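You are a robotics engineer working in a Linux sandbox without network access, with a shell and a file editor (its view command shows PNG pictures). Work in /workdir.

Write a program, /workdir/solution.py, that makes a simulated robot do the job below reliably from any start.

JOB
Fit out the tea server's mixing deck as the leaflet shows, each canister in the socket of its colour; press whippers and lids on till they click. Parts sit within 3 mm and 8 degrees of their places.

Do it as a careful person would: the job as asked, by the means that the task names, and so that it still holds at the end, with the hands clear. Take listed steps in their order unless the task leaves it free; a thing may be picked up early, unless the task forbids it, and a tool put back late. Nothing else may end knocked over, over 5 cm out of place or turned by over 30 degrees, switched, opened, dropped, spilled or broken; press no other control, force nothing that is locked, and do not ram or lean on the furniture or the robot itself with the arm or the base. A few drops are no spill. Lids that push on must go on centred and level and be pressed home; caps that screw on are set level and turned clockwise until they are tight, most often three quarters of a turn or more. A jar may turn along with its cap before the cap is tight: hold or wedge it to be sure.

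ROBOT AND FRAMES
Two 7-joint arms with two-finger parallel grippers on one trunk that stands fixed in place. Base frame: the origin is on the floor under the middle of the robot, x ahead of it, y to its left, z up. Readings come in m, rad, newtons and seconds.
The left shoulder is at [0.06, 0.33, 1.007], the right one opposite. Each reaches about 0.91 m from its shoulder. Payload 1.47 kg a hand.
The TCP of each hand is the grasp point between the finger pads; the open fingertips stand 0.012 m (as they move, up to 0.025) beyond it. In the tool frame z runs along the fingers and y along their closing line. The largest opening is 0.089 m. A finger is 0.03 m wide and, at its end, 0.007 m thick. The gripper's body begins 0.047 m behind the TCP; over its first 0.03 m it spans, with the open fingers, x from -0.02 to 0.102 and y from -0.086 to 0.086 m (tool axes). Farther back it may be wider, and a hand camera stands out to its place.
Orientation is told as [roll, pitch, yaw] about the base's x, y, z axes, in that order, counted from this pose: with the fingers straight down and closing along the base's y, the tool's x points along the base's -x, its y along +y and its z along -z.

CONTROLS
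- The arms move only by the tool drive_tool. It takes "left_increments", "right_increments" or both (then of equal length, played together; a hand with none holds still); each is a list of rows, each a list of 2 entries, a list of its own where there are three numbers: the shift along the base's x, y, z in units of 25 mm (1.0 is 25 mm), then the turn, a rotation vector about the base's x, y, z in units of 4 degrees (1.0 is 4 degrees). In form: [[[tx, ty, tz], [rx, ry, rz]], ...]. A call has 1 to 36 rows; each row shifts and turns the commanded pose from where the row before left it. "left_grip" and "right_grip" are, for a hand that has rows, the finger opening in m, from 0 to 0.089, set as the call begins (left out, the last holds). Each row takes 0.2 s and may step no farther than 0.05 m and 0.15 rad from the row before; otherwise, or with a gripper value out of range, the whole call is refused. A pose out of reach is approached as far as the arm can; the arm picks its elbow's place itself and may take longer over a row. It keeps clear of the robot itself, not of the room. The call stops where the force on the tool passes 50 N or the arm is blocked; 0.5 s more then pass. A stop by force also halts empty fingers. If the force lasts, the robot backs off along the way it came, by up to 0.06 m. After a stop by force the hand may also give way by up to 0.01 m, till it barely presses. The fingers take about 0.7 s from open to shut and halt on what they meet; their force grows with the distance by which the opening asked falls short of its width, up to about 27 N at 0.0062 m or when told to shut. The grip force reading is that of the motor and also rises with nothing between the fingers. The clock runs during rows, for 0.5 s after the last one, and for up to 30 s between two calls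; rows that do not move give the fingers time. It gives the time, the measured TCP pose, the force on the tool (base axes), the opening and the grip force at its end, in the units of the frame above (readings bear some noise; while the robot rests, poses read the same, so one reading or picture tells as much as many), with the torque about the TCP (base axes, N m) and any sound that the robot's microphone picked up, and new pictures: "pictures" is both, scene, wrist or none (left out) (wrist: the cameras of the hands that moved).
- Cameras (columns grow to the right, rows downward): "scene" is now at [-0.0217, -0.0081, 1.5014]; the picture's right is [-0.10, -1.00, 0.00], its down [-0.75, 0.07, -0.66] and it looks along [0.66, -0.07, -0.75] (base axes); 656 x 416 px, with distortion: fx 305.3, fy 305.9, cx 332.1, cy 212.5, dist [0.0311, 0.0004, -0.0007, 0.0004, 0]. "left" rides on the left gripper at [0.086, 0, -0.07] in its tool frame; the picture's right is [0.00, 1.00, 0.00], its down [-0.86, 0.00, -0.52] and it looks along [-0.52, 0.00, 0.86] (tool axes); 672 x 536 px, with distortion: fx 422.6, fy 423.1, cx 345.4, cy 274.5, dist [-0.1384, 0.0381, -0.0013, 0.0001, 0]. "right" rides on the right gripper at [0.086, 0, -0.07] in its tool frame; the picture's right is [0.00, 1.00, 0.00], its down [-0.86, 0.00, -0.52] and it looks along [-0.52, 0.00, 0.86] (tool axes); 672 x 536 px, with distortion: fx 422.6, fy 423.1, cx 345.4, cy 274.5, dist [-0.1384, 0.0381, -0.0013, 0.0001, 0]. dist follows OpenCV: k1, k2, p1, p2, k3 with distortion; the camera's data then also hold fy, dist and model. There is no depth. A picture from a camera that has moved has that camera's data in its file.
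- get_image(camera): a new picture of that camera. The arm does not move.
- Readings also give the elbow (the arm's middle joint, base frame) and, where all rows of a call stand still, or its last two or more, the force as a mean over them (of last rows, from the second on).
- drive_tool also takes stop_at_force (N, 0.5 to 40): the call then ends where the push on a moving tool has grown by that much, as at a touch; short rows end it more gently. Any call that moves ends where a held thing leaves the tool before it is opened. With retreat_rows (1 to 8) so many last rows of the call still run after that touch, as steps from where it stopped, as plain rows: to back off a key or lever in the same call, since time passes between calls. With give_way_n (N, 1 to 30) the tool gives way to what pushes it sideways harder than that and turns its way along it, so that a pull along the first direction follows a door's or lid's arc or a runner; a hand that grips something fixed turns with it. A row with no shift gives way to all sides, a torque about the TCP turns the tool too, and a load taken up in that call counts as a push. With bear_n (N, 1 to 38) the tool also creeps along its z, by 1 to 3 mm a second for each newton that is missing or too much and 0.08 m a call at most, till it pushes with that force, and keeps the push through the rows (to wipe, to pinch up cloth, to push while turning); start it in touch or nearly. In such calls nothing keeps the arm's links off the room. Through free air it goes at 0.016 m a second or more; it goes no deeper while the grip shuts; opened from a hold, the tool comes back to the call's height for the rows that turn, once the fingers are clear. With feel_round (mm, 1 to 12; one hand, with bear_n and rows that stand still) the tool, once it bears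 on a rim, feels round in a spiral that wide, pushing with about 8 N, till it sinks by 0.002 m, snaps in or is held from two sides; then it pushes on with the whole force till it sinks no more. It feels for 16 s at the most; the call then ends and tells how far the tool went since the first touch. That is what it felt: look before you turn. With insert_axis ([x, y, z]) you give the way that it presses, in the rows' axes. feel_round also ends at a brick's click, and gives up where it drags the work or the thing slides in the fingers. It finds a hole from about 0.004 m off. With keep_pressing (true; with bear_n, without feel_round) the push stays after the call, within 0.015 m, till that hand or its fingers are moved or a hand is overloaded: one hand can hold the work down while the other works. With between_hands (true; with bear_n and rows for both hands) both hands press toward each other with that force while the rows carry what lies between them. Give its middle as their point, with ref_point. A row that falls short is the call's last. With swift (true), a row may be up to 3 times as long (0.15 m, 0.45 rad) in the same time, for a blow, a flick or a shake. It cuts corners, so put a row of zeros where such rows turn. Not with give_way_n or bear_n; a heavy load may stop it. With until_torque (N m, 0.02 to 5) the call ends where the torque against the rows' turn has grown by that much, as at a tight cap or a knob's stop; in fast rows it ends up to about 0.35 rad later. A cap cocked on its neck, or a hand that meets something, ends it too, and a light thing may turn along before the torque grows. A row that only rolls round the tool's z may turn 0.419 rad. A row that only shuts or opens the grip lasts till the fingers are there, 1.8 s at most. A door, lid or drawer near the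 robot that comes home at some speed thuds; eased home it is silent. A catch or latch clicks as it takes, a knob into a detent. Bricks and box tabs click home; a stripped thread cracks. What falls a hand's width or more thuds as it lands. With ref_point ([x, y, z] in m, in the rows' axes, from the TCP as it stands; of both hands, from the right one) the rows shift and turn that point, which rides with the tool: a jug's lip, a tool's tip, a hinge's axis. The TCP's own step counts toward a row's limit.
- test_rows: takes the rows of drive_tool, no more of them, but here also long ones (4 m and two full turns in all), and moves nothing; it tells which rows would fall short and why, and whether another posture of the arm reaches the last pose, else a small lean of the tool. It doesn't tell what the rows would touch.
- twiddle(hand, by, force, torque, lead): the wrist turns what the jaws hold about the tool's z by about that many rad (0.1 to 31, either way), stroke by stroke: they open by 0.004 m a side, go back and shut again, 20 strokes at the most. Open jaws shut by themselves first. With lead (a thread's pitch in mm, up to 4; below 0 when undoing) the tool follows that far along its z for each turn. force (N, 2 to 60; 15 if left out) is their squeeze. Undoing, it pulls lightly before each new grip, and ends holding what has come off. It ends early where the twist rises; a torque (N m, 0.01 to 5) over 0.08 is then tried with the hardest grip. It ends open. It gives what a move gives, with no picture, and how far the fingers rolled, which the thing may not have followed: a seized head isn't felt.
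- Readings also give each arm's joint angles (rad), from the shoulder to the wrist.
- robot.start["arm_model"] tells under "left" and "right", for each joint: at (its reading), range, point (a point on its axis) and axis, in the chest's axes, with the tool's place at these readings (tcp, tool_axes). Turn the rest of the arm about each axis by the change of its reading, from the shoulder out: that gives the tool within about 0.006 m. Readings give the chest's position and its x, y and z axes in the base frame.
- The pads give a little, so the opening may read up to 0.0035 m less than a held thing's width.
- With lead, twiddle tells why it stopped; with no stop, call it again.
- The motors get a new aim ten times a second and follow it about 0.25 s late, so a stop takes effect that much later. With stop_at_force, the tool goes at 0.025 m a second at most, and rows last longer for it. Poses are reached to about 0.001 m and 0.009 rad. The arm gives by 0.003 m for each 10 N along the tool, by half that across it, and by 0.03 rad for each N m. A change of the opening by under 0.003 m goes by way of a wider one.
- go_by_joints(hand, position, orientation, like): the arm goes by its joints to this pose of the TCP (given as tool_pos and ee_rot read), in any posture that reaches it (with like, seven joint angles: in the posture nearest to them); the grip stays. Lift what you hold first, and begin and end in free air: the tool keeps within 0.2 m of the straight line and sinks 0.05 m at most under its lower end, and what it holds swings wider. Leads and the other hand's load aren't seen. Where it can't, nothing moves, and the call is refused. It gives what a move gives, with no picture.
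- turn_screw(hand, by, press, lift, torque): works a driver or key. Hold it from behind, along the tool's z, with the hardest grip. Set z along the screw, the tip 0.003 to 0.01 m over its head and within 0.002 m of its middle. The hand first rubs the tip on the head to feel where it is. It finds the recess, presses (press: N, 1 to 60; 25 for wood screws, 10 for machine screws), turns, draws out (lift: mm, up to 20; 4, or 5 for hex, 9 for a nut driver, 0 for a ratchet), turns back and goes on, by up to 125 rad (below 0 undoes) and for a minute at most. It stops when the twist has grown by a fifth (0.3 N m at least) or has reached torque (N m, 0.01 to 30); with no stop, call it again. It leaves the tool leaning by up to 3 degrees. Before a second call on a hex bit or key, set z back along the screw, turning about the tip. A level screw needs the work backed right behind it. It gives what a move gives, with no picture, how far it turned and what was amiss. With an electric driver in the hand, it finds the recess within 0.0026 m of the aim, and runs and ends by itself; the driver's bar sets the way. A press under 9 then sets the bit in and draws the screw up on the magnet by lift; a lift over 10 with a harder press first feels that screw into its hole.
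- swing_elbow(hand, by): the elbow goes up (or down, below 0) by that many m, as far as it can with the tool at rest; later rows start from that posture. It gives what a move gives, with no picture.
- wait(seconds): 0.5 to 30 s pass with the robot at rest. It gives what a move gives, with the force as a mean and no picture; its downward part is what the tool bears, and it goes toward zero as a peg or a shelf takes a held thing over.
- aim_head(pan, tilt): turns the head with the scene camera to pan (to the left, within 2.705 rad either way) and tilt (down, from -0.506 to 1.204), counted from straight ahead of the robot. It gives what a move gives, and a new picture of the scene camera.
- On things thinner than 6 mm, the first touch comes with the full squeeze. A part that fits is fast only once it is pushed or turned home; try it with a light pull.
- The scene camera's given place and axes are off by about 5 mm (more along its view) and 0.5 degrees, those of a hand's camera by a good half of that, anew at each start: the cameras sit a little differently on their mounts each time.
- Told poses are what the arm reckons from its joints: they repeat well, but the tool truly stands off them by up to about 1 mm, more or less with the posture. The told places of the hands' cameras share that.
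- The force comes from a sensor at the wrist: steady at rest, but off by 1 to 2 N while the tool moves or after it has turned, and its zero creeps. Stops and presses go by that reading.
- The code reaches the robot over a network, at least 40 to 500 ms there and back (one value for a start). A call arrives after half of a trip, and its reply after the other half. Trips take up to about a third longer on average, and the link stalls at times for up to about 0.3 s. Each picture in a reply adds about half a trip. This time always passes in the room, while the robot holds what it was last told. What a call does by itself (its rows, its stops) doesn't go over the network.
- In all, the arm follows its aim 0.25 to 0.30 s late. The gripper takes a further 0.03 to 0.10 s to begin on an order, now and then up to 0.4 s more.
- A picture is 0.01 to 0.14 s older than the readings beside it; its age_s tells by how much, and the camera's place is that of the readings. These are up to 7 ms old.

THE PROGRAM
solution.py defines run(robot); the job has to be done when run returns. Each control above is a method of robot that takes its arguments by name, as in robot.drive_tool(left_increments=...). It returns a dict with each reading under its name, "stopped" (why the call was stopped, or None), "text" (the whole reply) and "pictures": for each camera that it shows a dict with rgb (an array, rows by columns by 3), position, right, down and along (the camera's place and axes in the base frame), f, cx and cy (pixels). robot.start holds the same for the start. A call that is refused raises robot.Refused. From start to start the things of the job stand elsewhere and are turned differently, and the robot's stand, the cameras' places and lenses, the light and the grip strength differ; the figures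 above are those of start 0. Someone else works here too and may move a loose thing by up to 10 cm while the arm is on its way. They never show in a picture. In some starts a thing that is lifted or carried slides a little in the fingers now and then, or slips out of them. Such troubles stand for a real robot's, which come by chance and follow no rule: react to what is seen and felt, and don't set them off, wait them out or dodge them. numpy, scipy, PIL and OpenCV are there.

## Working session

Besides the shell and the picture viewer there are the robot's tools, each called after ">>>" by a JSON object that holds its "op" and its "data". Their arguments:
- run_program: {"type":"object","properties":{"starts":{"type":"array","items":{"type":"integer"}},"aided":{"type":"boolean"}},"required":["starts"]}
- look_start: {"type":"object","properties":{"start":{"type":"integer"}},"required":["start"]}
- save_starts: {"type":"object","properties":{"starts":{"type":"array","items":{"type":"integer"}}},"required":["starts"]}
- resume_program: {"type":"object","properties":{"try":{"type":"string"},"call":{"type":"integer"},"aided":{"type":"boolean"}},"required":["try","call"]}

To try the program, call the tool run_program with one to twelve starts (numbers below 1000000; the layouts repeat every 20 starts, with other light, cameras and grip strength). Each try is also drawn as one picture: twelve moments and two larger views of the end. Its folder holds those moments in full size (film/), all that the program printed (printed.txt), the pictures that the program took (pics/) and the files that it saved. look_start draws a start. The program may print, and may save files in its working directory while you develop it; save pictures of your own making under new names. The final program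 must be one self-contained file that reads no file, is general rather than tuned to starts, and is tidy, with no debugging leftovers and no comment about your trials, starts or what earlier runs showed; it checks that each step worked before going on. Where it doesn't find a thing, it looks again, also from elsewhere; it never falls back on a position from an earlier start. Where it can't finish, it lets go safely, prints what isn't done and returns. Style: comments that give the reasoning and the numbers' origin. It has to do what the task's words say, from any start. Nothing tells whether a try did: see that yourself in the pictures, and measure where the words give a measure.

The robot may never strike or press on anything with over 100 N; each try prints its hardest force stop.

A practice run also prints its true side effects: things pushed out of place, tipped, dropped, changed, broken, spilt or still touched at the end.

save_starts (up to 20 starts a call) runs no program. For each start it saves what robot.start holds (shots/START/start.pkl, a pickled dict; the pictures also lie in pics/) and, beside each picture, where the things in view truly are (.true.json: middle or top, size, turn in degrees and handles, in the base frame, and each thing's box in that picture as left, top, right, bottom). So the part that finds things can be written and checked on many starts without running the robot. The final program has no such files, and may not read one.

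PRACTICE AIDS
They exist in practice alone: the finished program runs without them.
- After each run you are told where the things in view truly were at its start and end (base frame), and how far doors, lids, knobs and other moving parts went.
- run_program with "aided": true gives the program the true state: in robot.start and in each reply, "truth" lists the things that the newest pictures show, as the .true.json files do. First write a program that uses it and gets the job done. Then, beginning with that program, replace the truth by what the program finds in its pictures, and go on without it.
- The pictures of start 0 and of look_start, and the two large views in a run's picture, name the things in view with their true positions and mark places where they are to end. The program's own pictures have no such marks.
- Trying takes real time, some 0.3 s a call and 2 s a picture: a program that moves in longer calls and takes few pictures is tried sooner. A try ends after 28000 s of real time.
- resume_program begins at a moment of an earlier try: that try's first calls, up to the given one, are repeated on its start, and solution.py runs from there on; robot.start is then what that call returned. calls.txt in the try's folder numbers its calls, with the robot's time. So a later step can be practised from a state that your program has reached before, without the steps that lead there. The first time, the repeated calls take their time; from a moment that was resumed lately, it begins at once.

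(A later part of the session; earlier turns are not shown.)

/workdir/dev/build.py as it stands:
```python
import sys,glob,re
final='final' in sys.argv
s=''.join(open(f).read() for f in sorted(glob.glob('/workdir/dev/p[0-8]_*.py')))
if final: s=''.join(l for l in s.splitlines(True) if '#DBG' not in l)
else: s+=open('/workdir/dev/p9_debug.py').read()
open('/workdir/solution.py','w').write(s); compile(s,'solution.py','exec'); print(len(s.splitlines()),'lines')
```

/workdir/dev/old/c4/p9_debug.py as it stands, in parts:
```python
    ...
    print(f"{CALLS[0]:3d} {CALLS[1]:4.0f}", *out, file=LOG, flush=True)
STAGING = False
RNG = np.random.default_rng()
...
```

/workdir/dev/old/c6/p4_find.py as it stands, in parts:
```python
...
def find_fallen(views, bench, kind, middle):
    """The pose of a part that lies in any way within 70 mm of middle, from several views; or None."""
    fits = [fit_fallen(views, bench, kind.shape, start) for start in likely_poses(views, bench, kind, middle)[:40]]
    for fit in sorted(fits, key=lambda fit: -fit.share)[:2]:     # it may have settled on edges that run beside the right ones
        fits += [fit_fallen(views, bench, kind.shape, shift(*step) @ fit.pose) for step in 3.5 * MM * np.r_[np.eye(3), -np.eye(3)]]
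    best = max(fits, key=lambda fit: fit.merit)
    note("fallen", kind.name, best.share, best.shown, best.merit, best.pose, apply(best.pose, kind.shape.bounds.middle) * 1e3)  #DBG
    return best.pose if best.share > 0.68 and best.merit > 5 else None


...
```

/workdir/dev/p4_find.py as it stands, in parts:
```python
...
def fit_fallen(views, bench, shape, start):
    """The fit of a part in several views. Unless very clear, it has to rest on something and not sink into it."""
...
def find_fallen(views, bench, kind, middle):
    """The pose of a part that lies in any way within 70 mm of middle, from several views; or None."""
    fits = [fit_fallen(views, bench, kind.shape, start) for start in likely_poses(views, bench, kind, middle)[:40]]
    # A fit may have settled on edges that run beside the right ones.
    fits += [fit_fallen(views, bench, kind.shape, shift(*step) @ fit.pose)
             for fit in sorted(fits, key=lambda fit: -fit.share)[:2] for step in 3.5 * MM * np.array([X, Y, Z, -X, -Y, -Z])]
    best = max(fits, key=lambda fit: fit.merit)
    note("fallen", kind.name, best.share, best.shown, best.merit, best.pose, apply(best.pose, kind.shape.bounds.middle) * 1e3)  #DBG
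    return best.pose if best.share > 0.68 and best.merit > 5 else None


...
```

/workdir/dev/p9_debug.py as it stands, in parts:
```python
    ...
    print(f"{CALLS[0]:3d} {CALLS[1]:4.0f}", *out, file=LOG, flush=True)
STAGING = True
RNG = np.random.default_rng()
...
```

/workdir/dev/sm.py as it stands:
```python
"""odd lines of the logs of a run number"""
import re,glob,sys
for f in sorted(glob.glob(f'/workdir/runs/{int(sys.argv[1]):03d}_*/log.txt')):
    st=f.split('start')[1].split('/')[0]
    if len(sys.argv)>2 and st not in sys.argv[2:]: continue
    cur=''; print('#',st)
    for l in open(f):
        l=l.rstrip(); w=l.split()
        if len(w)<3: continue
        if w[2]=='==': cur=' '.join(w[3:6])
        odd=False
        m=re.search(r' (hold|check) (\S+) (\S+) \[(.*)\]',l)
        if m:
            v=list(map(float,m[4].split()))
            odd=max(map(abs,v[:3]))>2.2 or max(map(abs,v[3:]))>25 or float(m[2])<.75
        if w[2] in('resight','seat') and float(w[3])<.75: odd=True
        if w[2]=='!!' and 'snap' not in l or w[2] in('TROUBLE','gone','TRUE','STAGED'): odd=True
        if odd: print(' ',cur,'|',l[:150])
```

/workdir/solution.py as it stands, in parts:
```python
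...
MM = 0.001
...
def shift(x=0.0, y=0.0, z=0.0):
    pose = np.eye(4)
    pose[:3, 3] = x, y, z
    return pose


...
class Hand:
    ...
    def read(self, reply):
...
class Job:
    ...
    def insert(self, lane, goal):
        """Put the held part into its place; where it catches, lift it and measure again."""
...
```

```bash
cd /workdir/dev; cat ed.py; python3 - <<'E'
import sys
sys.path.insert(0,'/workdir/dev')
s=open('p4_find.py').read()
old='''    fits += [fit_fallen(views, bench, kind.shape, shift(*step) @ fit.pose)
             for fit in sorted(fits, key=lambda fit: -fit.share)[:2] for step in 3.5 * MM * np.array([X, Y, Z, -X, -Y, -Z])]
'''
new='''    for fit in sorted(fits, key=lambda fit: -fit.share)[:2]:
        for step in 3.5 * MM * np.array([X, Y, Z, -X, -Y, -Z]):
            fits.append(fit_fallen(views, bench, kind.shape, shift(*step) @ fit.pose))
'''
assert s.count(old)==1
open('p4_find.py','w').write(s.replace(old,new))
s=open('p9_debug.py').read()
open('p9_debug.py','w').write(s.replace('STAGING = True','STAGING = False'))
E
python3 build.py; time python3 t24.py 19:45:0; time python3 t33.py 1 7; python3 -m pyflakes ../solution.py 2>&1 | head
```

```text
def sub(f,a,b):
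    s=open(f).read(); assert s.count(a)==1,(f,s.count(a),a); open(f,'w').write(s.replace(a,b))
def cut(f,a,b,new):
    "replace from the start of a up to the start of b"
    s=open(f).read(); i=s.index(a); j=s.index(b,i+1) if b else len(s); open(f,'w').write(s[:i]+new+s[j:])
1973 lines
19:45:0 0 bowl 30 s err [-0.3 -2.  -2.1] lean 179 180 6 s   0    0 bowl right 72.81 71.00 <575 -323 778 h-62 t50> <567 -281 787 h-0 t35> 95.00
bowl 522; whipper 576; funnel 384; canister 72; lid 96; 
0 0 canister 0 [-138. -329.] y-67 r(3.5) 0s
0 1 bowl 1 [  95. -338.] y-51 r(1.7) 0s
0 2 canister 2 [ -23. -321.] y180 r(11.3) r(3.8) 1s
0 3 lid 2 [144. 126.] y-126 rescue can0(3) rescue 5(10) r(3.0) 12s
0 4 canister 0 [-109.  151.] y180 l(11.2) l(3.7) 2s
0 5 whipper 0 [117. 295.] y129 l(2.4) 0s
0 6 funnel 1 [100. 195.] y86 l(0.8) 0s
python3.13: No module named pyflakes
real	0m36.629s
user	0m36.380s
sys	0m0.663s

real	0m18.091s
user	0m18.002s
sys	0m0.124s
```

>>> {"op": "run_program", "data": {"starts": [100,101,102,103,104,105,106,107,108,109,110,111]}}

```text
start 100: the program ran to its end; ended at 434 s after 237 calls; force stops 0; side effects: none; picture: runs/020_start100/film.png
truly, at the start (base frame, m): mixing deck middle [0.695, -0.03, 0.77], turned -90.0 degrees; mixing bowl middle [0.574, -0.202, 0.767], turned -90.0 degrees; blue funnel middle [0.667, -0.202, 0.76], turned -90.0 degrees; green canister middle [0.594, 0.22, 0.791], turned -90.0 degrees; mixing bowl middle [0.574, -0.284, 0.767], turned -90.0 degrees; blue funnel middle [0.667, -0.284, 0.76], turned -90.0 degrees; brown canister middle [0.594, 0.302, 0.791], turned -90.0 degrees; mixing bowl middle [0.574, -0.366, 0.767], turned -90.0 degrees; blue funnel middle [0.667, -0.366, 0.76], turned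 -90.0 degrees; red canister middle [0.594, 0.138, 0.791], turned -90.0 degrees; yellow whipper middle [0.738, -0.202, 0.769], turned -90.0 degrees; canister lid middle [0.73, 0.138, 0.758], turned -90.0 degrees; yellow whipper middle [0.738, -0.284, 0.769], turned -90.0 degrees; canister lid middle [0.73, 0.22, 0.758], turned -90.0 degrees; yellow whipper middle [0.738, -0.366, 0.769], turned -90.0 degrees; canister lid middle [0.73, 0.302, 0.758], turned -90.0 degrees
truly, at the end (base frame, m): mixing deck middle [0.695, -0.03, 0.77], turned -90.0 degrees; mixing bowl middle [0.649, 0.048, 0.787], turned -89.0 degrees; blue funnel middle [0.658, 0.048, 0.808], turned -89.0 degrees; green canister middle [0.712, 0.048, 0.811], turned -90.0 degrees; mixing bowl middle [0.649, -0.03, 0.787], turned -90.0 degrees; blue funnel middle [0.659, -0.03, 0.808], turned -90.0 degrees; brown canister middle [0.712, -0.03, 0.811], turned -90.0 degrees; mixing bowl middle [0.65, -0.108, 0.787], turned -89.0 degrees; blue funnel middle [0.659, -0.108, 0.808], turned -90.0 degrees; red canister middle [0.711, -0.108, 0.811], turned -90.0 degrees; yellow whipper middle [0.658, 0.048, 0.795], turned -90.0 degrees; canister lid middle [0.738, 0.048, 0.854], turned -90.0 degrees; yellow whipper middle [0.658, -0.03, 0.795], turned -90.0 degrees; canister lid middle [0.737, -0.108, 0.854], turned -90.0 degrees; yellow whipper middle [0.658, -0.108, 0.795], turned -90.0 degrees; canister lid middle [0.738, -0.03, 0.854], turned -90.0 degrees
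All parts are fitted.

start 101: the program ran to its end; ended at 482 s after 235 calls; force stops 0; side effects: none; picture: runs/020_start101/film.png
truly, at the start (base frame, m): mixing deck middle [0.691, -0.016, 0.77], turned -91.0 degrees; mixing bowl middle [0.566, -0.186, 0.767], turned -91.0 degrees; blue funnel middle [0.659, -0.188, 0.76], turned -91.0 degrees; green canister middle [0.594, 0.236, 0.791], turned -91.0 degrees; mixing bowl middle [0.565, -0.268, 0.767], turned -91.0 degrees; blue funnel middle [0.658, -0.27, 0.76], turned -91.0 degrees; brown canister middle [0.596, 0.318, 0.791], turned -91.0 degrees; mixing bowl middle [0.564, -0.35, 0.767], turned -91.0 degrees; blue funnel middle [0.657, -0.352, 0.76], turned -91.0 degrees; red canister middle [0.593, 0.154, 0.791], turned -91.0 degrees; yellow whipper middle [0.73, -0.189, 0.769], turned -91.0 degrees; canister lid middle [0.728, 0.151, 0.758], turned -91.0 degrees; yellow whipper middle [0.729, -0.271, 0.769], turned -91.0 degrees; canister lid middle [0.73, 0.233, 0.758], turned -91.0 degrees; yellow whipper middle [0.728, -0.353, 0.769], turned -91.0 degrees; canister lid middle [0.731, 0.315, 0.758], turned -91.0 degrees
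truly, at the end (base frame, m): mixing deck middle [0.691, -0.016, 0.77], turned -91.0 degrees; mixing bowl middle [0.647, 0.063, 0.787], turned -91.0 degrees; blue funnel middle [0.656, 0.062, 0.808], turned -93.0 degrees; green canister middle [0.709, 0.061, 0.811], turned -91.0 degrees; mixing bowl middle [0.645, -0.015, 0.787], turned -93.0 degrees; blue funnel middle [0.655, -0.016, 0.808], turned -93.0 degrees; brown canister middle [0.707, -0.016, 0.811], turned -91.0 degrees; mixing bowl middle [0.644, -0.094, 0.787], turned -91.0 degrees; blue funnel middle [0.653, -0.094, 0.808], turned -94.0 degrees; red canister middle [0.706, -0.094, 0.811], turned -91.0 degrees; yellow whipper middle [0.655, 0.063, 0.795], turned -93.0 degrees; canister lid middle [0.734, 0.061, 0.854], turned -91.0 degrees; yellow whipper middle [0.654, -0.015, 0.795], turned -92.0 degrees; canister lid middle [0.731, -0.095, 0.854], turned -91.0 degrees; yellow whipper middle [0.652, -0.093, 0.795], turned -93.0 degrees; canister lid middle [0.733, -0.017, 0.854], turned -91.0 degrees
All parts are fitted.

start 102: the program ran to its end; ended at 481 s after 238 calls; force stops 0; side effects: none; picture: runs/020_start102/film.png
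truly, at the start (base frame, m): mixing deck middle [0.689, -0.025, 0.77], turned -91.0 degrees; mixing bowl middle [0.565, -0.195, 0.767], turned -91.0 degrees; blue funnel middle [0.658, -0.197, 0.76], turned -91.0 degrees; green canister middle [0.593, 0.226, 0.791], turned -91.0 degrees; mixing bowl middle [0.564, -0.277, 0.767], turned -91.0 degrees; blue funnel middle [0.657, -0.279, 0.76], turned -91.0 degrees; brown canister middle [0.595, 0.308, 0.791], turned -91.0 degrees; mixing bowl middle [0.563, -0.359, 0.767], turned -91.0 degrees; blue funnel middle [0.656, -0.361, 0.76], turned -91.0 degrees; red canister middle [0.592, 0.144, 0.791], turned -91.0 degrees; yellow whipper middle [0.729, -0.198, 0.769], turned -91.0 degrees; canister lid middle [0.727, 0.142, 0.758], turned -91.0 degrees; yellow whipper middle [0.728, -0.28, 0.769], turned -91.0 degrees; canister lid middle [0.729, 0.224, 0.758], turned -91.0 degrees; yellow whipper middle [0.727, -0.362, 0.769], turned -91.0 degrees; canister lid middle [0.73, 0.306, 0.758], turned -91.0 degrees
truly, at the end (base frame, m): mixing deck middle [0.69, -0.025, 0.77], turned -91.0 degrees; mixing bowl middle [0.645, 0.053, 0.787], turned -91.0 degrees; blue funnel middle [0.655, 0.053, 0.808], turned -92.0 degrees; green canister middle [0.707, 0.052, 0.811], turned -91.0 degrees; mixing bowl middle [0.644, -0.025, 0.787], turned -91.0 degrees; blue funnel middle [0.654, -0.025, 0.808], turned -91.0 degrees; brown canister middle [0.707, -0.025, 0.811], turned -91.0 degrees; mixing bowl middle [0.643, -0.103, 0.787], turned -91.0 degrees; blue funnel middle [0.652, -0.103, 0.808], turned -92.0 degrees; red canister middle [0.705, -0.103, 0.811], turned -91.0 degrees; yellow whipper middle [0.654, 0.053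, 0.795], turned -92.0 degrees; canister lid middle [0.732, 0.052, 0.854], turned -91.0 degrees; yellow whipper middle [0.653, -0.025, 0.795], turned -92.0 degrees; canister lid middle [0.73, -0.103, 0.854], turned -92.0 degrees; yellow whipper middle [0.651, -0.103, 0.795], turned -92.0 degrees; canister lid middle [0.732, -0.025, 0.854], turned -91.0 degrees
All parts are fitted.

start 103: the program ran to its end; ended at 472 s after 242 calls; force stops 0; side effects: none; picture: runs/020_start103/film.png
truly, at the start (base frame, m): mixing deck middle [0.689, -0.006, 0.77], turned -92.0 degrees; mixing bowl middle [0.562, -0.174, 0.767], turned -92.0 degrees; blue funnel middle [0.655, -0.177, 0.76], turned -92.0 degrees; green canister middle [0.597, 0.247, 0.791], turned -92.0 degrees; mixing bowl middle [0.56, -0.256, 0.767], turned -92.0 degrees; blue funnel middle [0.653, -0.259, 0.76], turned -92.0 degrees; brown canister middle [0.6, 0.329, 0.791], turned -92.0 degrees; mixing bowl middle [0.557, -0.338, 0.767], turned -92.0 degrees; blue funnel middle [0.65, -0.341, 0.76], turned -92.0 degrees; red canister middle [0.594, 0.165, 0.791], turned -92.0 degrees; yellow whipper middle [0.726, -0.179, 0.769], turned -92.0 degrees; canister lid middle [0.73, 0.161, 0.758], turned -92.0 degrees; yellow whipper middle [0.724, -0.261, 0.769], turned -92.0 degrees; canister lid middle [0.732, 0.243, 0.758], turned -92.0 degrees; yellow whipper middle [0.721, -0.343, 0.769], turned -92.0 degrees; canister lid middle [0.735, 0.325, 0.758], turned -92.0 degrees
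truly, at the end (base frame, m): mixing deck middle [0.689, -0.006, 0.77], turned -92.0 degrees; mixing bowl middle [0.647, 0.074, 0.787], turned -92.0 degrees; blue funnel middle [0.656, 0.073, 0.808], turned -92.0 degrees; green canister middle [0.708, 0.072, 0.811], turned -92.0 degrees; mixing bowl middle [0.644, -0.005, 0.787], turned -92.0 degrees; blue funnel middle [0.652, -0.005, 0.808], turned -94.0 degrees; brown canister middle [0.706, -0.007, 0.811], turned -92.0 degrees; mixing bowl middle [0.641, -0.082, 0.787], turned -92.0 degrees; blue funnel middle [0.65, -0.084, 0.808], turned -95.0 degrees; red canister middle [0.704, -0.084, 0.811], turned -92.0 degrees; yellow whipper middle [0.655, 0.073, 0.795], turned -94.0 degrees; canister lid middle [0.734, 0.071, 0.854], turned -92.0 degrees; yellow whipper middle [0.652, -0.005, 0.795], turned -94.0 degrees; canister lid middle [0.729, -0.085, 0.854], turned -92.0 degrees; yellow whipper middle [0.65, -0.083, 0.795], turned -94.0 degrees; canister lid middle [0.732, -0.008, 0.854], turned -92.0 degrees
All parts are fitted.

start 104: the program ran to its end; ended at 450 s after 238 calls; force stops 0; side effects: none; picture: runs/020_start104/film.png
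truly, at the start (base frame, m): mixing deck middle [0.685, -0.033, 0.77], turned -89.0 degrees; mixing bowl middle [0.568, -0.208, 0.767], turned -89.0 degrees; blue funnel middle [0.661, -0.206, 0.76], turned -89.0 degrees; green canister middle [0.58, 0.215, 0.791], turned -89.0 degrees; mixing bowl middle [0.569, -0.29, 0.767], turned -89.0 degrees; blue funnel middle [0.662, -0.288, 0.76], turned -89.0 degrees; brown canister middle [0.578, 0.297, 0.791], turned -89.0 degrees; mixing bowl middle [0.571, -0.372, 0.767], turned -89.0 degrees; blue funnel middle [0.664, -0.37, 0.76], turned -89.0 degrees; red canister middle [0.581, 0.133, 0.791], turned -89.0 degrees; yellow whipper middle [0.732, -0.204, 0.769], turned -89.0 degrees; canister lid middle [0.717, 0.135, 0.758], turned -89.0 degrees; yellow whipper middle [0.733, -0.286, 0.769], turned -89.0 degrees; canister lid middle [0.715, 0.217, 0.758], turned -89.0 degrees; yellow whipper middle [0.735, -0.368, 0.769], turned -89.0 degrees; canister lid middle [0.713, 0.299, 0.758], turned -89.0 degrees
truly, at the end (base frame, m): mixing deck middle [0.685, -0.033, 0.77], turned -89.0 degrees; mixing bowl middle [0.638, 0.043, 0.787], turned -89.0 degrees; blue funnel middle [0.648, 0.043, 0.808], turned -87.0 degrees; green canister middle [0.699, 0.045, 0.811], turned -89.0 degrees; mixing bowl middle [0.64, -0.035, 0.787], turned -88.0 degrees; blue funnel middle [0.65, -0.035, 0.808], turned -87.0 degrees; brown canister middle [0.702, -0.033, 0.811], turned -89.0 degrees; mixing bowl middle [0.641, -0.113, 0.787], turned -88.0 degrees; blue funnel middle [0.65, -0.112, 0.808], turned -88.0 degrees; red canister middle [0.703, -0.11, 0.811], turned -89.0 degrees; yellow whipper middle [0.647, 0.044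, 0.795], turned -87.0 degrees; canister lid middle [0.725, 0.046, 0.854], turned -88.0 degrees; yellow whipper middle [0.648, -0.034, 0.795], turned -88.0 degrees; canister lid middle [0.729, -0.11, 0.854], turned -89.0 degrees; yellow whipper middle [0.65, -0.112, 0.795], turned -88.0 degrees; canister lid middle [0.728, -0.032, 0.854], turned -88.0 degrees
All parts are fitted.

start 105: the program ran to its end; ended at 462 s after 248 calls; force stops 0; side effects: none; picture: runs/020_start105/film.png
truly, at the start (base frame, m): mixing deck middle [0.69, -0.063, 0.77], turned -90.0 degrees; mixing bowl middle [0.569, -0.235, 0.767], turned -90.0 degrees; blue funnel middle [0.662, -0.235, 0.76], turned -90.0 degrees; green canister middle [0.588, 0.187, 0.791], turned -90.0 degrees; mixing bowl middle [0.57, -0.317, 0.767], turned -90.0 degrees; blue funnel middle [0.663, -0.317, 0.76], turned -90.0 degrees; brown canister middle [0.588, 0.269, 0.791], turned -90.0 degrees; mixing bowl middle [0.57, -0.399, 0.767], turned -90.0 degrees; blue funnel middle [0.663, -0.399, 0.76], turned -90.0 degrees; red canister middle [0.589, 0.105, 0.791], turned -90.0 degrees; yellow whipper middle [0.733, -0.235, 0.769], turned -90.0 degrees; canister lid middle [0.724, 0.105, 0.758], turned -90.0 degrees; yellow whipper middle [0.734, -0.317, 0.769], turned -90.0 degrees; canister lid middle [0.724, 0.187, 0.758], turned -90.0 degrees; yellow whipper middle [0.734, -0.399, 0.769], turned -90.0 degrees; canister lid middle [0.724, 0.269, 0.758], turned -90.0 degrees
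truly, at the end (base frame, m): mixing deck middle [0.69, -0.063, 0.77], turned -90.0 degrees; mixing bowl middle [0.644, 0.015, 0.787], turned -90.0 degrees; blue funnel middle [0.654, 0.015, 0.808], turned -90.0 degrees; green canister middle [0.706, 0.015, 0.811], turned -90.0 degrees; mixing bowl middle [0.644, -0.063, 0.787], turned -89.0 degrees; blue funnel middle [0.654, -0.063, 0.808], turned -89.0 degrees; brown canister middle [0.707, -0.064, 0.811], turned -90.0 degrees; mixing bowl middle [0.645, -0.142, 0.787], turned -89.0 degrees; blue funnel middle [0.654, -0.142, 0.808], turned -90.0 degrees; red canister middle [0.707, -0.14, 0.811], turned -90.0 degrees; yellow whipper middle [0.653, 0.015, 0.795], turned -90.0 degrees; canister lid middle [0.731, 0.016, 0.854], turned -90.0 degrees; yellow whipper middle [0.653, -0.063, 0.795], turned -90.0 degrees; canister lid middle [0.733, -0.14, 0.854], turned -90.0 degrees; yellow whipper middle [0.653, -0.141, 0.795], turned -90.0 degrees; canister lid middle [0.733, -0.063, 0.854], turned -90.0 degrees
All parts are fitted.

start 106: the program ran to its end; ended at 554 s after 284 calls; force stops 0; side effects: none; picture: runs/020_start106/film.png
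truly, at the start (base frame, m): mixing deck middle [0.69, -0.053, 0.77], turned -91.0 degrees; mixing bowl middle [0.565, -0.222, 0.767], turned -91.0 degrees; blue funnel middle [0.658, -0.224, 0.76], turned -91.0 degrees; green canister middle [0.594, 0.2, 0.791], turned -91.0 degrees; mixing bowl middle [0.563, -0.304, 0.767], turned -91.0 degrees; blue funnel middle [0.656, -0.306, 0.76], turned -91.0 degrees; brown canister middle [0.596, 0.281, 0.791], turned -91.0 degrees; mixing bowl middle [0.562, -0.386, 0.767], turned -91.0 degrees; blue funnel middle [0.655, -0.388, 0.76], turned -91.0 degrees; red canister middle [0.593, 0.118, 0.791], turned -91.0 degrees; yellow whipper middle [0.729, -0.225, 0.769], turned -91.0 degrees; canister lid middle [0.728, 0.115, 0.758], turned -91.0 degrees; yellow whipper middle [0.727, -0.307, 0.769], turned -91.0 degrees; canister lid middle [0.73, 0.197, 0.758], turned -91.0 degrees; yellow whipper middle [0.726, -0.389, 0.769], turned -91.0 degrees; canister lid middle [0.731, 0.279, 0.758], turned -91.0 degrees
truly, at the end (base frame, m): mixing deck middle [0.69, -0.052, 0.77], turned -91.0 degrees; mixing bowl middle [0.646, 0.026, 0.787], turned -91.0 degrees; blue funnel middle [0.655, 0.027, 0.808], turned -93.0 degrees; green canister middle [0.708, 0.025, 0.811], turned -91.0 degrees; mixing bowl middle [0.644, -0.051, 0.787], turned -93.0 degrees; blue funnel middle [0.653, -0.052, 0.808], turned -93.0 degrees; brown canister middle [0.706, -0.052, 0.811], turned -91.0 degrees; mixing bowl middle [0.643, -0.129, 0.787], turned -91.0 degrees; blue funnel middle [0.652, -0.129, 0.808], turned -92.0 degrees; red canister middle [0.705, -0.13, 0.811], turned -91.0 degrees; yellow whipper middle [0.654, 0.026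, 0.795], turned -92.0 degrees; canister lid middle [0.734, 0.024, 0.854], turned -91.0 degrees; yellow whipper middle [0.653, -0.052, 0.795], turned -92.0 degrees; canister lid middle [0.73, -0.131, 0.854], turned -91.0 degrees; yellow whipper middle [0.651, -0.13, 0.795], turned -93.0 degrees; canister lid middle [0.732, -0.053, 0.854], turned -91.0 degrees
Trouble: the bowl has slid in the fingers
All parts are fitted.

start 107: the program ran to its end; ended at 469 s after 247 calls; force stops 0; side effects: none; picture: runs/020_start107/film.png
truly, at the start (base frame, m): mixing deck middle [0.689, -0.049, 0.77], turned -90.0 degrees; mixing bowl middle [0.568, -0.221, 0.767], turned -90.0 degrees; blue funnel middle [0.661, -0.221, 0.76], turned -90.0 degrees; green canister middle [0.588, 0.201, 0.791], turned -90.0 degrees; mixing bowl middle [0.568, -0.303, 0.767], turned -90.0 degrees; blue funnel middle [0.661, -0.303, 0.76], turned -90.0 degrees; brown canister middle [0.588, 0.283, 0.791], turned -90.0 degrees; mixing bowl middle [0.568, -0.385, 0.767], turned -90.0 degrees; blue funnel middle [0.661, -0.385, 0.76], turned -90.0 degrees; red canister middle [0.588, 0.119, 0.791], turned -90.0 degrees; yellow whipper middle [0.732, -0.221, 0.769], turned -90.0 degrees; canister lid middle [0.724, 0.119, 0.758], turned -90.0 degrees; yellow whipper middle [0.732, -0.303, 0.769], turned -90.0 degrees; canister lid middle [0.724, 0.201, 0.758], turned -90.0 degrees; yellow whipper middle [0.732, -0.385, 0.769], turned -90.0 degrees; canister lid middle [0.724, 0.283, 0.758], turned -90.0 degrees
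truly, at the end (base frame, m): mixing deck middle [0.689, -0.049, 0.77], turned -90.0 degrees; mixing bowl middle [0.643, 0.03, 0.787], turned -91.0 degrees; blue funnel middle [0.652, 0.029, 0.808], turned -91.0 degrees; green canister middle [0.706, 0.03, 0.811], turned -90.0 degrees; mixing bowl middle [0.643, -0.049, 0.787], turned -90.0 degrees; blue funnel middle [0.652, -0.049, 0.808], turned -90.0 degrees; brown canister middle [0.706, -0.048, 0.811], turned -90.0 degrees; mixing bowl middle [0.644, -0.127, 0.787], turned -90.0 degrees; blue funnel middle [0.653, -0.127, 0.808], turned -90.0 degrees; red canister middle [0.705, -0.127, 0.811], turned -90.0 degrees; yellow whipper middle [0.652, 0.029, 0.795], turned -90.0 degrees; canister lid middle [0.732, 0.03, 0.854], turned -90.0 degrees; yellow whipper middle [0.652, -0.049, 0.795], turned -90.0 degrees; canister lid middle [0.731, -0.127, 0.854], turned -90.0 degrees; yellow whipper middle [0.652, -0.127, 0.795], turned -90.0 degrees; canister lid middle [0.732, -0.048, 0.854], turned -90.0 degrees
All parts are fitted.

start 108: the program ran to its end; ended at 458 s after 257 calls; force stops 0; side effects: none; picture: runs/020_start108/film.png
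truly, at the start (base frame, m): mixing deck middle [0.698, -0.043, 0.77], turned -91.0 degrees; mixing bowl middle [0.575, -0.213, 0.767], turned -91.0 degrees; blue funnel middle [0.668, -0.214, 0.76], turned -91.0 degrees; green canister middle [0.601, 0.208, 0.791], turned -91.0 degrees; mixing bowl middle [0.574, -0.295, 0.767], turned -91.0 degrees; blue funnel middle [0.667, -0.296, 0.76], turned -91.0 degrees; brown canister middle [0.602, 0.29, 0.791], turned -91.0 degrees; mixing bowl middle [0.573, -0.377, 0.767], turned -91.0 degrees; blue funnel middle [0.666, -0.378, 0.76], turned -91.0 degrees; red canister middle [0.6, 0.126, 0.791], turned -91.0 degrees; yellow whipper middle [0.739, -0.215, 0.769], turned -91.0 degrees; canister lid middle [0.735, 0.125, 0.758], turned -91.0 degrees; yellow whipper middle [0.738, -0.297, 0.769], turned -91.0 degrees; canister lid middle [0.736, 0.207, 0.758], turned -91.0 degrees; yellow whipper middle [0.737, -0.379, 0.769], turned -91.0 degrees; canister lid middle [0.737, 0.289, 0.758], turned -91.0 degrees
truly, at the end (base frame, m): mixing deck middle [0.698, -0.043, 0.77], turned -91.0 degrees; mixing bowl middle [0.653, 0.036, 0.787], turned -92.0 degrees; blue funnel middle [0.662, 0.037, 0.808], turned -93.0 degrees; green canister middle [0.716, 0.035, 0.811], turned -91.0 degrees; mixing bowl middle [0.652, -0.042, 0.787], turned -91.0 degrees; blue funnel middle [0.661, -0.042, 0.808], turned -91.0 degrees; brown canister middle [0.715, -0.043, 0.811], turned -91.0 degrees; mixing bowl middle [0.652, -0.12, 0.787], turned -90.0 degrees; blue funnel middle [0.661, -0.12, 0.808], turned -93.0 degrees; red canister middle [0.715, -0.12, 0.811], turned -91.0 degrees; yellow whipper middle [0.662, 0.036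, 0.795], turned -91.0 degrees; canister lid middle [0.741, 0.035, 0.854], turned -91.0 degrees; yellow whipper middle [0.661, -0.042, 0.795], turned -92.0 degrees; canister lid middle [0.74, -0.121, 0.854], turned -91.0 degrees; yellow whipper middle [0.66, -0.12, 0.795], turned -92.0 degrees; canister lid middle [0.74, -0.043, 0.854], turned -91.0 degrees
All parts are fitted.

start 109: the program ran to its end; ended at 646 s after 315 calls; force stops 0; side effects: none; picture: runs/020_start109/film.png
truly, at the start (base frame, m): mixing deck middle [0.684, -0.01, 0.77], turned -89.0 degrees; mixing bowl middle [0.565, -0.184, 0.767], turned -89.0 degrees; blue funnel middle [0.658, -0.183, 0.76], turned -89.0 degrees; green canister middle [0.579, 0.238, 0.791], turned -89.0 degrees; mixing bowl middle [0.566, -0.266, 0.767], turned -89.0 degrees; blue funnel middle [0.659, -0.265, 0.76], turned -89.0 degrees; brown canister middle [0.578, 0.32, 0.791], turned -89.0 degrees; mixing bowl middle [0.568, -0.348, 0.767], turned -89.0 degrees; blue funnel middle [0.661, -0.347, 0.76], turned -89.0 degrees; red canister middle [0.581, 0.156, 0.791], turned -89.0 degrees; yellow whipper middle [0.729, -0.181, 0.769], turned -89.0 degrees; canister lid middle [0.716, 0.158, 0.758], turned -89.0 degrees; yellow whipper middle [0.73, -0.263, 0.769], turned -89.0 degrees; canister lid middle [0.715, 0.24, 0.758], turned -89.0 degrees; yellow whipper middle [0.732, -0.345, 0.769], turned -89.0 degrees; canister lid middle [0.714, 0.322, 0.758], turned -89.0 degrees
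truly, at the end (base frame, m): mixing deck middle [0.684, -0.01, 0.77], turned -89.0 degrees; mixing bowl middle [0.637, 0.067, 0.787], turned -88.0 degrees; blue funnel middle [0.646, 0.068, 0.808], turned -87.0 degrees; green canister middle [0.7, 0.069, 0.811], turned -89.0 degrees; mixing bowl middle [0.638, -0.011, 0.787], turned -89.0 degrees; blue funnel middle [0.648, -0.011, 0.808], turned -88.0 degrees; brown canister middle [0.7, -0.01, 0.811], turned -89.0 degrees; mixing bowl middle [0.638, -0.089, 0.787], turned -89.0 degrees; blue funnel middle [0.648, -0.088, 0.808], turned -89.0 degrees; red canister middle [0.702, -0.087, 0.811], turned -89.0 degrees; yellow whipper middle [0.646, 0.067, 0.795], turned -89.0 degrees; canister lid middle [0.725, 0.069, 0.854], turned -89.0 degrees; yellow whipper middle [0.647, -0.011, 0.795], turned -88.0 degrees; canister lid middle [0.728, -0.087, 0.854], turned -89.0 degrees; yellow whipper middle [0.648, -0.089, 0.795], turned -30.0 degrees; canister lid middle [0.726, -0.009, 0.854], turned -89.0 degrees
Trouble: something has been moved
Trouble: the whipper slipped out of the right hand
Trouble: the whipper slipped out of the right hand
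All parts are fitted.

start 110: the program ran to its end; ended at 438 s after 245 calls; force stops 0; side effects: none; picture: runs/020_start110/film.png
truly, at the start (base frame, m): mixing deck middle [0.682, -0.055, 0.77], turned -90.0 degrees; mixing bowl middle [0.562, -0.228, 0.767], turned -90.0 degrees; blue funnel middle [0.655, -0.227, 0.76], turned -90.0 degrees; green canister middle [0.579, 0.195, 0.791], turned -90.0 degrees; mixing bowl middle [0.563, -0.309, 0.767], turned -90.0 degrees; blue funnel middle [0.656, -0.309, 0.76], turned -90.0 degrees; brown canister middle [0.578, 0.277, 0.791], turned -90.0 degrees; mixing bowl middle [0.563, -0.391, 0.767], turned -90.0 degrees; blue funnel middle [0.656, -0.391, 0.76], turned -90.0 degrees; red canister middle [0.58, 0.113, 0.791], turned -90.0 degrees; yellow whipper middle [0.726, -0.226, 0.769], turned -90.0 degrees; canister lid middle [0.715, 0.114, 0.758], turned -90.0 degrees; yellow whipper middle [0.727, -0.308, 0.769], turned -90.0 degrees; canister lid middle [0.715, 0.196, 0.758], turned -90.0 degrees; yellow whipper middle [0.727, -0.39, 0.769], turned -90.0 degrees; canister lid middle [0.714, 0.278, 0.758], turned -90.0 degrees
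truly, at the end (base frame, m): mixing deck middle [0.682, -0.054, 0.77], turned -90.0 degrees; mixing bowl middle [0.636, 0.023, 0.787], turned -90.0 degrees; blue funnel middle [0.645, 0.024, 0.808], turned -90.0 degrees; green canister middle [0.698, 0.024, 0.811], turned -89.0 degrees; mixing bowl middle [0.636, -0.055, 0.787], turned -89.0 degrees; blue funnel middle [0.646, -0.054, 0.808], turned -88.0 degrees; brown canister middle [0.698, -0.055, 0.811], turned -90.0 degrees; mixing bowl middle [0.637, -0.133, 0.787], turned -90.0 degrees; blue funnel middle [0.646, -0.132, 0.808], turned -90.0 degrees; red canister middle [0.7, -0.132, 0.811], turned -90.0 degrees; yellow whipper middle [0.644, 0.023, 0.795], turned -89.0 degrees; canister lid middle [0.724, 0.024, 0.854], turned -89.0 degrees; yellow whipper middle [0.645, -0.055, 0.795], turned -89.0 degrees; canister lid middle [0.725, -0.131, 0.854], turned -90.0 degrees; yellow whipper middle [0.645, -0.133, 0.795], turned -89.0 degrees; canister lid middle [0.723, -0.055, 0.854], turned -90.0 degrees
All parts are fitted.

start 111: the program ran to its end; ended at 466 s after 239 calls; force stops 0; side effects: none; picture: runs/020_start111/film.png
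truly, at the start (base frame, m): mixing deck middle [0.692, -0.01, 0.77], turned -91.0 degrees; mixing bowl middle [0.569, -0.181, 0.767], turned -91.0 degrees; blue funnel middle [0.662, -0.182, 0.76], turned -91.0 degrees; green canister middle [0.594, 0.241, 0.791], turned -91.0 degrees; mixing bowl middle [0.568, -0.263, 0.767], turned -91.0 degrees; blue funnel middle [0.661, -0.264, 0.76], turned -91.0 degrees; brown canister middle [0.595, 0.323, 0.791], turned -91.0 degrees; mixing bowl middle [0.567, -0.345, 0.767], turned -91.0 degrees; blue funnel middle [0.66, -0.346, 0.76], turned -91.0 degrees; red canister middle [0.593, 0.159, 0.791], turned -91.0 degrees; yellow whipper middle [0.733, -0.183, 0.769], turned -91.0 degrees; canister lid middle [0.729, 0.157, 0.758], turned -91.0 degrees; yellow whipper middle [0.732, -0.265, 0.769], turned -91.0 degrees; canister lid middle [0.73, 0.239, 0.758], turned -91.0 degrees; yellow whipper middle [0.731, -0.347, 0.769], turned -91.0 degrees; canister lid middle [0.731, 0.321, 0.758], turned -91.0 degrees
truly, at the end (base frame, m): mixing deck middle [0.692, -0.01, 0.77], turned -91.0 degrees; mixing bowl middle [0.647, 0.069, 0.787], turned -91.0 degrees; blue funnel middle [0.656, 0.069, 0.808], turned -92.0 degrees; green canister middle [0.71, 0.068, 0.811], turned -91.0 degrees; mixing bowl middle [0.647, -0.01, 0.787], turned -90.0 degrees; blue funnel middle [0.656, -0.009, 0.808], turned -91.0 degrees; brown canister middle [0.709, -0.01, 0.811], turned -91.0 degrees; mixing bowl middle [0.646, -0.088, 0.787], turned -90.0 degrees; blue funnel middle [0.655, -0.089, 0.808], turned -92.0 degrees; red canister middle [0.708, -0.089, 0.811], turned -91.0 degrees; yellow whipper middle [0.656, 0.068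, 0.795], turned -91.0 degrees; canister lid middle [0.735, 0.068, 0.854], turned -91.0 degrees; yellow whipper middle [0.655, -0.01, 0.795], turned -92.0 degrees; canister lid middle [0.734, -0.089, 0.854], turned -91.0 degrees; yellow whipper middle [0.654, -0.088, 0.795], turned -92.0 degrees; canister lid middle [0.734, -0.01, 0.854], turned -90.0 degrees
All parts are fitted.
```

```bash
cd /workdir; python3 dev/sm.py 20 2>&1 | cut -c1-220 | head -120
```

```text
# 100
  lid 1 left | 217  385 check 0.93 0.85 [-1.2 1.1 -2.3 -1.0 -3.0 -1.4]
# 101
# 102
# 103
# 104
  whipper 0 right |  80  156 hold 0.77 0.61 [-1.6 -2.4 0.0 -1.3 0.7 -1.0]
  whipper 1 right |  92  178 hold 0.73 0.63 [-0.4 -1.7 -0.3 -1.8 -0.0 -1.3]
  whipper 2 right | 106  203 hold 0.73 0.60 [-0.6 -1.1 -0.4 -1.4 0.0 -1.0]
  funnel 0 right | 118  222 hold 0.97 0.82 [-0.8 -2.3 -0.1 -0.5 -0.3 -0.4]
# 105
# 106
  bowl 1 right |  53  106 hold 0.88 0.68 [-0.3 -1.0 1.7 0.8 68.0 0.3]
  bowl 1 right |  53  106 TROUBLE the bowl has slid in the fingers
  canister 2 right | 184  356 hold 0.98 0.76 [1.0 -0.4 2.6 -0.6 32.4 -2.6]
# 107
# 108
  whipper 0 right |  80  145 hold 0.74 0.59 [-0.0 1.1 -0.1 -0.0 0.2 -0.0]
  whipper 1 right |  92  166 hold 0.74 0.61 [-0.3 1.6 -0.1 0.3 0.3 0.2]
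# 109
  bowl 0 right |  35   77 gone bowl 0.19 0.77 <575.2 -265.8 750.4 y0.6 l0.0>
  bowl 0 right |  35   77 TROUBLE something has been moved
  whipper 2 right | 113  224 !! None stopped in row 12 (right hand): the held thing left the tool; the commanded pose is now the measured one
  whipper 2 right | 113  224 TROUBLE the whipper slipped out of the right hand
  whipper 2 right | 132  267 TROUBLE the whipper slipped out of the right hand
  whipper 2 right | 133  268 !! None stopped in row 2 (right hand): the held thing left the tool; the commanded pose is now the measured one
  lid 1 left | 292  594 hold 0.74 0.85 [-0.4 0.1 0.6 -2.1 0.4 0.6]
# 110
# 111
  canister 0 left | 184  346 seat 0.71 0.20 [0.0 0.2 0.0 -0.3]
```

View /workdir/runs/020_start109/film.png

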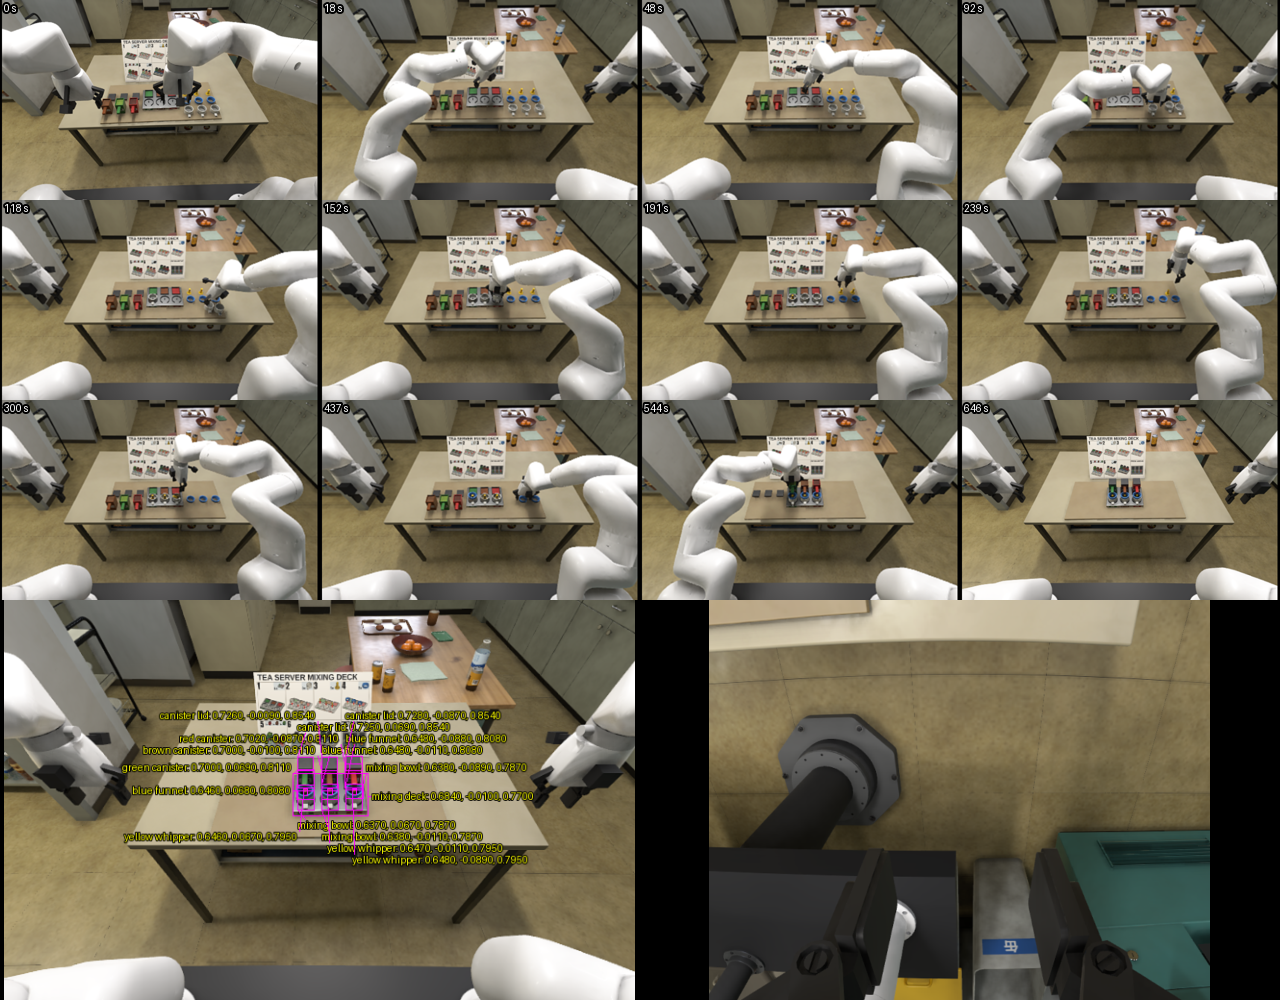

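```bash
cd /workdir; awk '$1>=104 && $1<=190' runs/020_start109/log.txt | cut -c1-200; sed -n 110,140p runs/020_start109/calls.txt | cut -c1-160
```

```text
104  208 !! snap stopped in row 11 (right hand): the force on the tool changed by as much as was asked; the commanded pose now lies on the row's line, as far along as the tool g
104  208 push 6 [0.3 -0.4 0.9] [0.3 -0.1 0.2] ['snap']
107  210 check 0.95 0.74 [-0.2 0.2 0.5 -0.9 -1.3 -0.0]
107  210 == whipper 2 right 0.84 35.00 <729 -345 796 h0 t10> <645 -89 821 h1 t10>
109  214 resight 0.96 0.93 [0.3 -0.2 0.3 -0.0]
111  218 resight 0.93 0.93 [-0.2 -0.1 -0.0 0.0]
112  220 grip 13.10 [-0.2 0.1 0.2]
113  224 !! None stopped in row 12 (right hand): the held thing left the tool; the commanded pose is now the measured one
113  224 TROUBLE the whipper slipped out of the right hand
116  226 find whipper 0.81 [716.9 -302.8 773.8] 0.95 0.94 0.99 <719.0 -307.6 750.2 y-0.0 l0.0>
124  239 examine [719.0 -307.6 750.4] 4
124  239 fallen whipper 0.96 0.96 135.53 <719.1 -307.4 749.0 y-154.3 l0.2> [719.1 -307.5 768.1]
126  255 inspect deck 0.98 0.69 [-0.5 0.2 0.2 1.3 5.5 0.3]
126  255 inspect bowl 2 0.99 0.83 -0.99 [0.1 -0.1 -0.1]
126  255 == whipper 2 right 1.06 35.00 <717 -307 796 h-19 t10> <645 -88 821 h-22 t10>
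128  258 resight 0.98 0.93 [0.5 -0.6 -0.1 0.0]
130  261 resight 0.97 0.93 [0.3 0.0 0.2 -0.0]
131  263 grip 12.90 [-0.2 -0.2 -0.1]
132  267 TROUBLE the whipper slipped out of the right hand
133  268 !! None stopped in row 2 (right hand): the held thing left the tool; the commanded pose is now the measured one
136  275 unfold [0.335, -0.377, -0.62, 2.162, -0.223, 1.3, -0.192]
137  278 unfolded [-0.382, -0.304, -0.009, 2.169, -0.002, 1.272, -0.391]
147  300 examine [644.8 -88.7 865.4] 4
147  300 fallen whipper 0.90 0.93 99.71 <647.3 -89.2 785.8 y126.6 l41.7> [642.3 -77.5 800.1]
147  300 == rescue whipper left 13.02 31.00 <633 -55 827 h-59 t32> <544 -84 807 h-0 t5> <549.9 -84.1 751.8 y-180.0 l5.0>
148  318 unfold [0.049, -0.33, -0.384, 2.168, -0.12, 1.281, -0.283]
149  320 unfolded [-0.387, -0.304, -0.002, 2.173, -0.005, 1.271, -0.386]
151  324 resight 0.86 0.95 [0.5 0.5 0.8 6.0]
153  327 resight 0.93 0.94 [0.0 -0.1 -0.2 0.1]
154  330 grip 12.90 [0.2 0.0 0.1]
154  330 aside <549.9 -84.1 751.8 y-180.0 l5.0> <544 -84 808 h-0 t5>
160  346 unfold [0.08, -0.333, -0.41, 2.164, -0.127, 1.288, -0.276]
161  348 unfolded [-0.386, -0.3, -0.003, 2.168, -0.003, 1.274, -0.389]
163  351 find whipper 0.47 [549.2 -90.2 773.8] 1.00 1.00 0.61 <550.3 -83.9 749.7 y-0.0 l0.1>
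174  377 examine [550.3 -83.9 750.4] 4
174  377 fallen whipper 0.91 0.94 115.43 <549.6 -84.1 748.9 y0.0 l0.3> [549.7 -84.2 768.0]
176  393 inspect deck 0.99 0.69 [-0.0 -0.1 0.1 1.4 4.8 -0.0]
176  393 inspect bowl 2 0.98 0.83 -0.82 [-0.0 0.1 -0.2]
176  393 == whipper 2 right 0.33 35.00 <547 -84 796 h0 t10> <645 -89 821 h1 t10>
178  395 resight 0.96 0.93 [1.0 -0.1 0.4 0.0]
180  398 resight 0.96 0.93 [0.1 -0.3 0.1 0.0]
181  400 grip 12.90 [0.1 -0.1 0.0]
183  403 hold 0.88 0.58 [0.1 -0.0 -0.5 0.2 -0.1 0.2]
183  403 seat 0.99 0.52 [0.7 0.2 0.0 -0.6]
185  409 !! snap stopped in row 11 (right hand): the force on the tool changed by as much as was asked; the commanded pose now lies on the row's line, as far along as the tool g
185  409 push 6 [-0.1 0.3 1.4] [0.7 0.5 0.3] ['snap']
188  411 check 0.99 0.73 [0.2 -0.2 1.0 0.4 -1.1 0.0]
188  411 == funnel 0 right 0.79 62.00 <655 -183 781 h0 t10> <643 67 829 h2 t10>
190  414 resight 0.98 0.89 [0.7 -0.4 -0.2 -0.0]
110 217.9 s drive_tool
111 218.1 s get_image
112 220.0 s drive_tool
113 223.6 s drive_tool
114 224.7 s drive_tool
115 226.2 s drive_tool
116 226.3 s get_image
117 228.4 s drive_tool
118 228.6 s get_image
119 232.6 s drive_tool
120 232.7 s get_image
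121 235.7 s drive_tool
122 235.9 s get_image
123 238.9 s drive_tool
124 239.1 s get_image
125 254.7 s drive_tool
126 254.8 s get_image
127 258.1 s drive_tool
128 258.3 s get_image
129 261.4 s drive_tool
130 261.6 s get_image
131 263.4 s drive_tool
132 267.4 s drive_tool
133 268.5 s drive_tool
134 270.8 s drive_tool
135 270.9 s get_image
136 275.4 s drive_tool
137 277.9 s go_by_joints
138 282.1 s drive_tool
139 282.2 s get_image
140 283.8 s drive_tool
```

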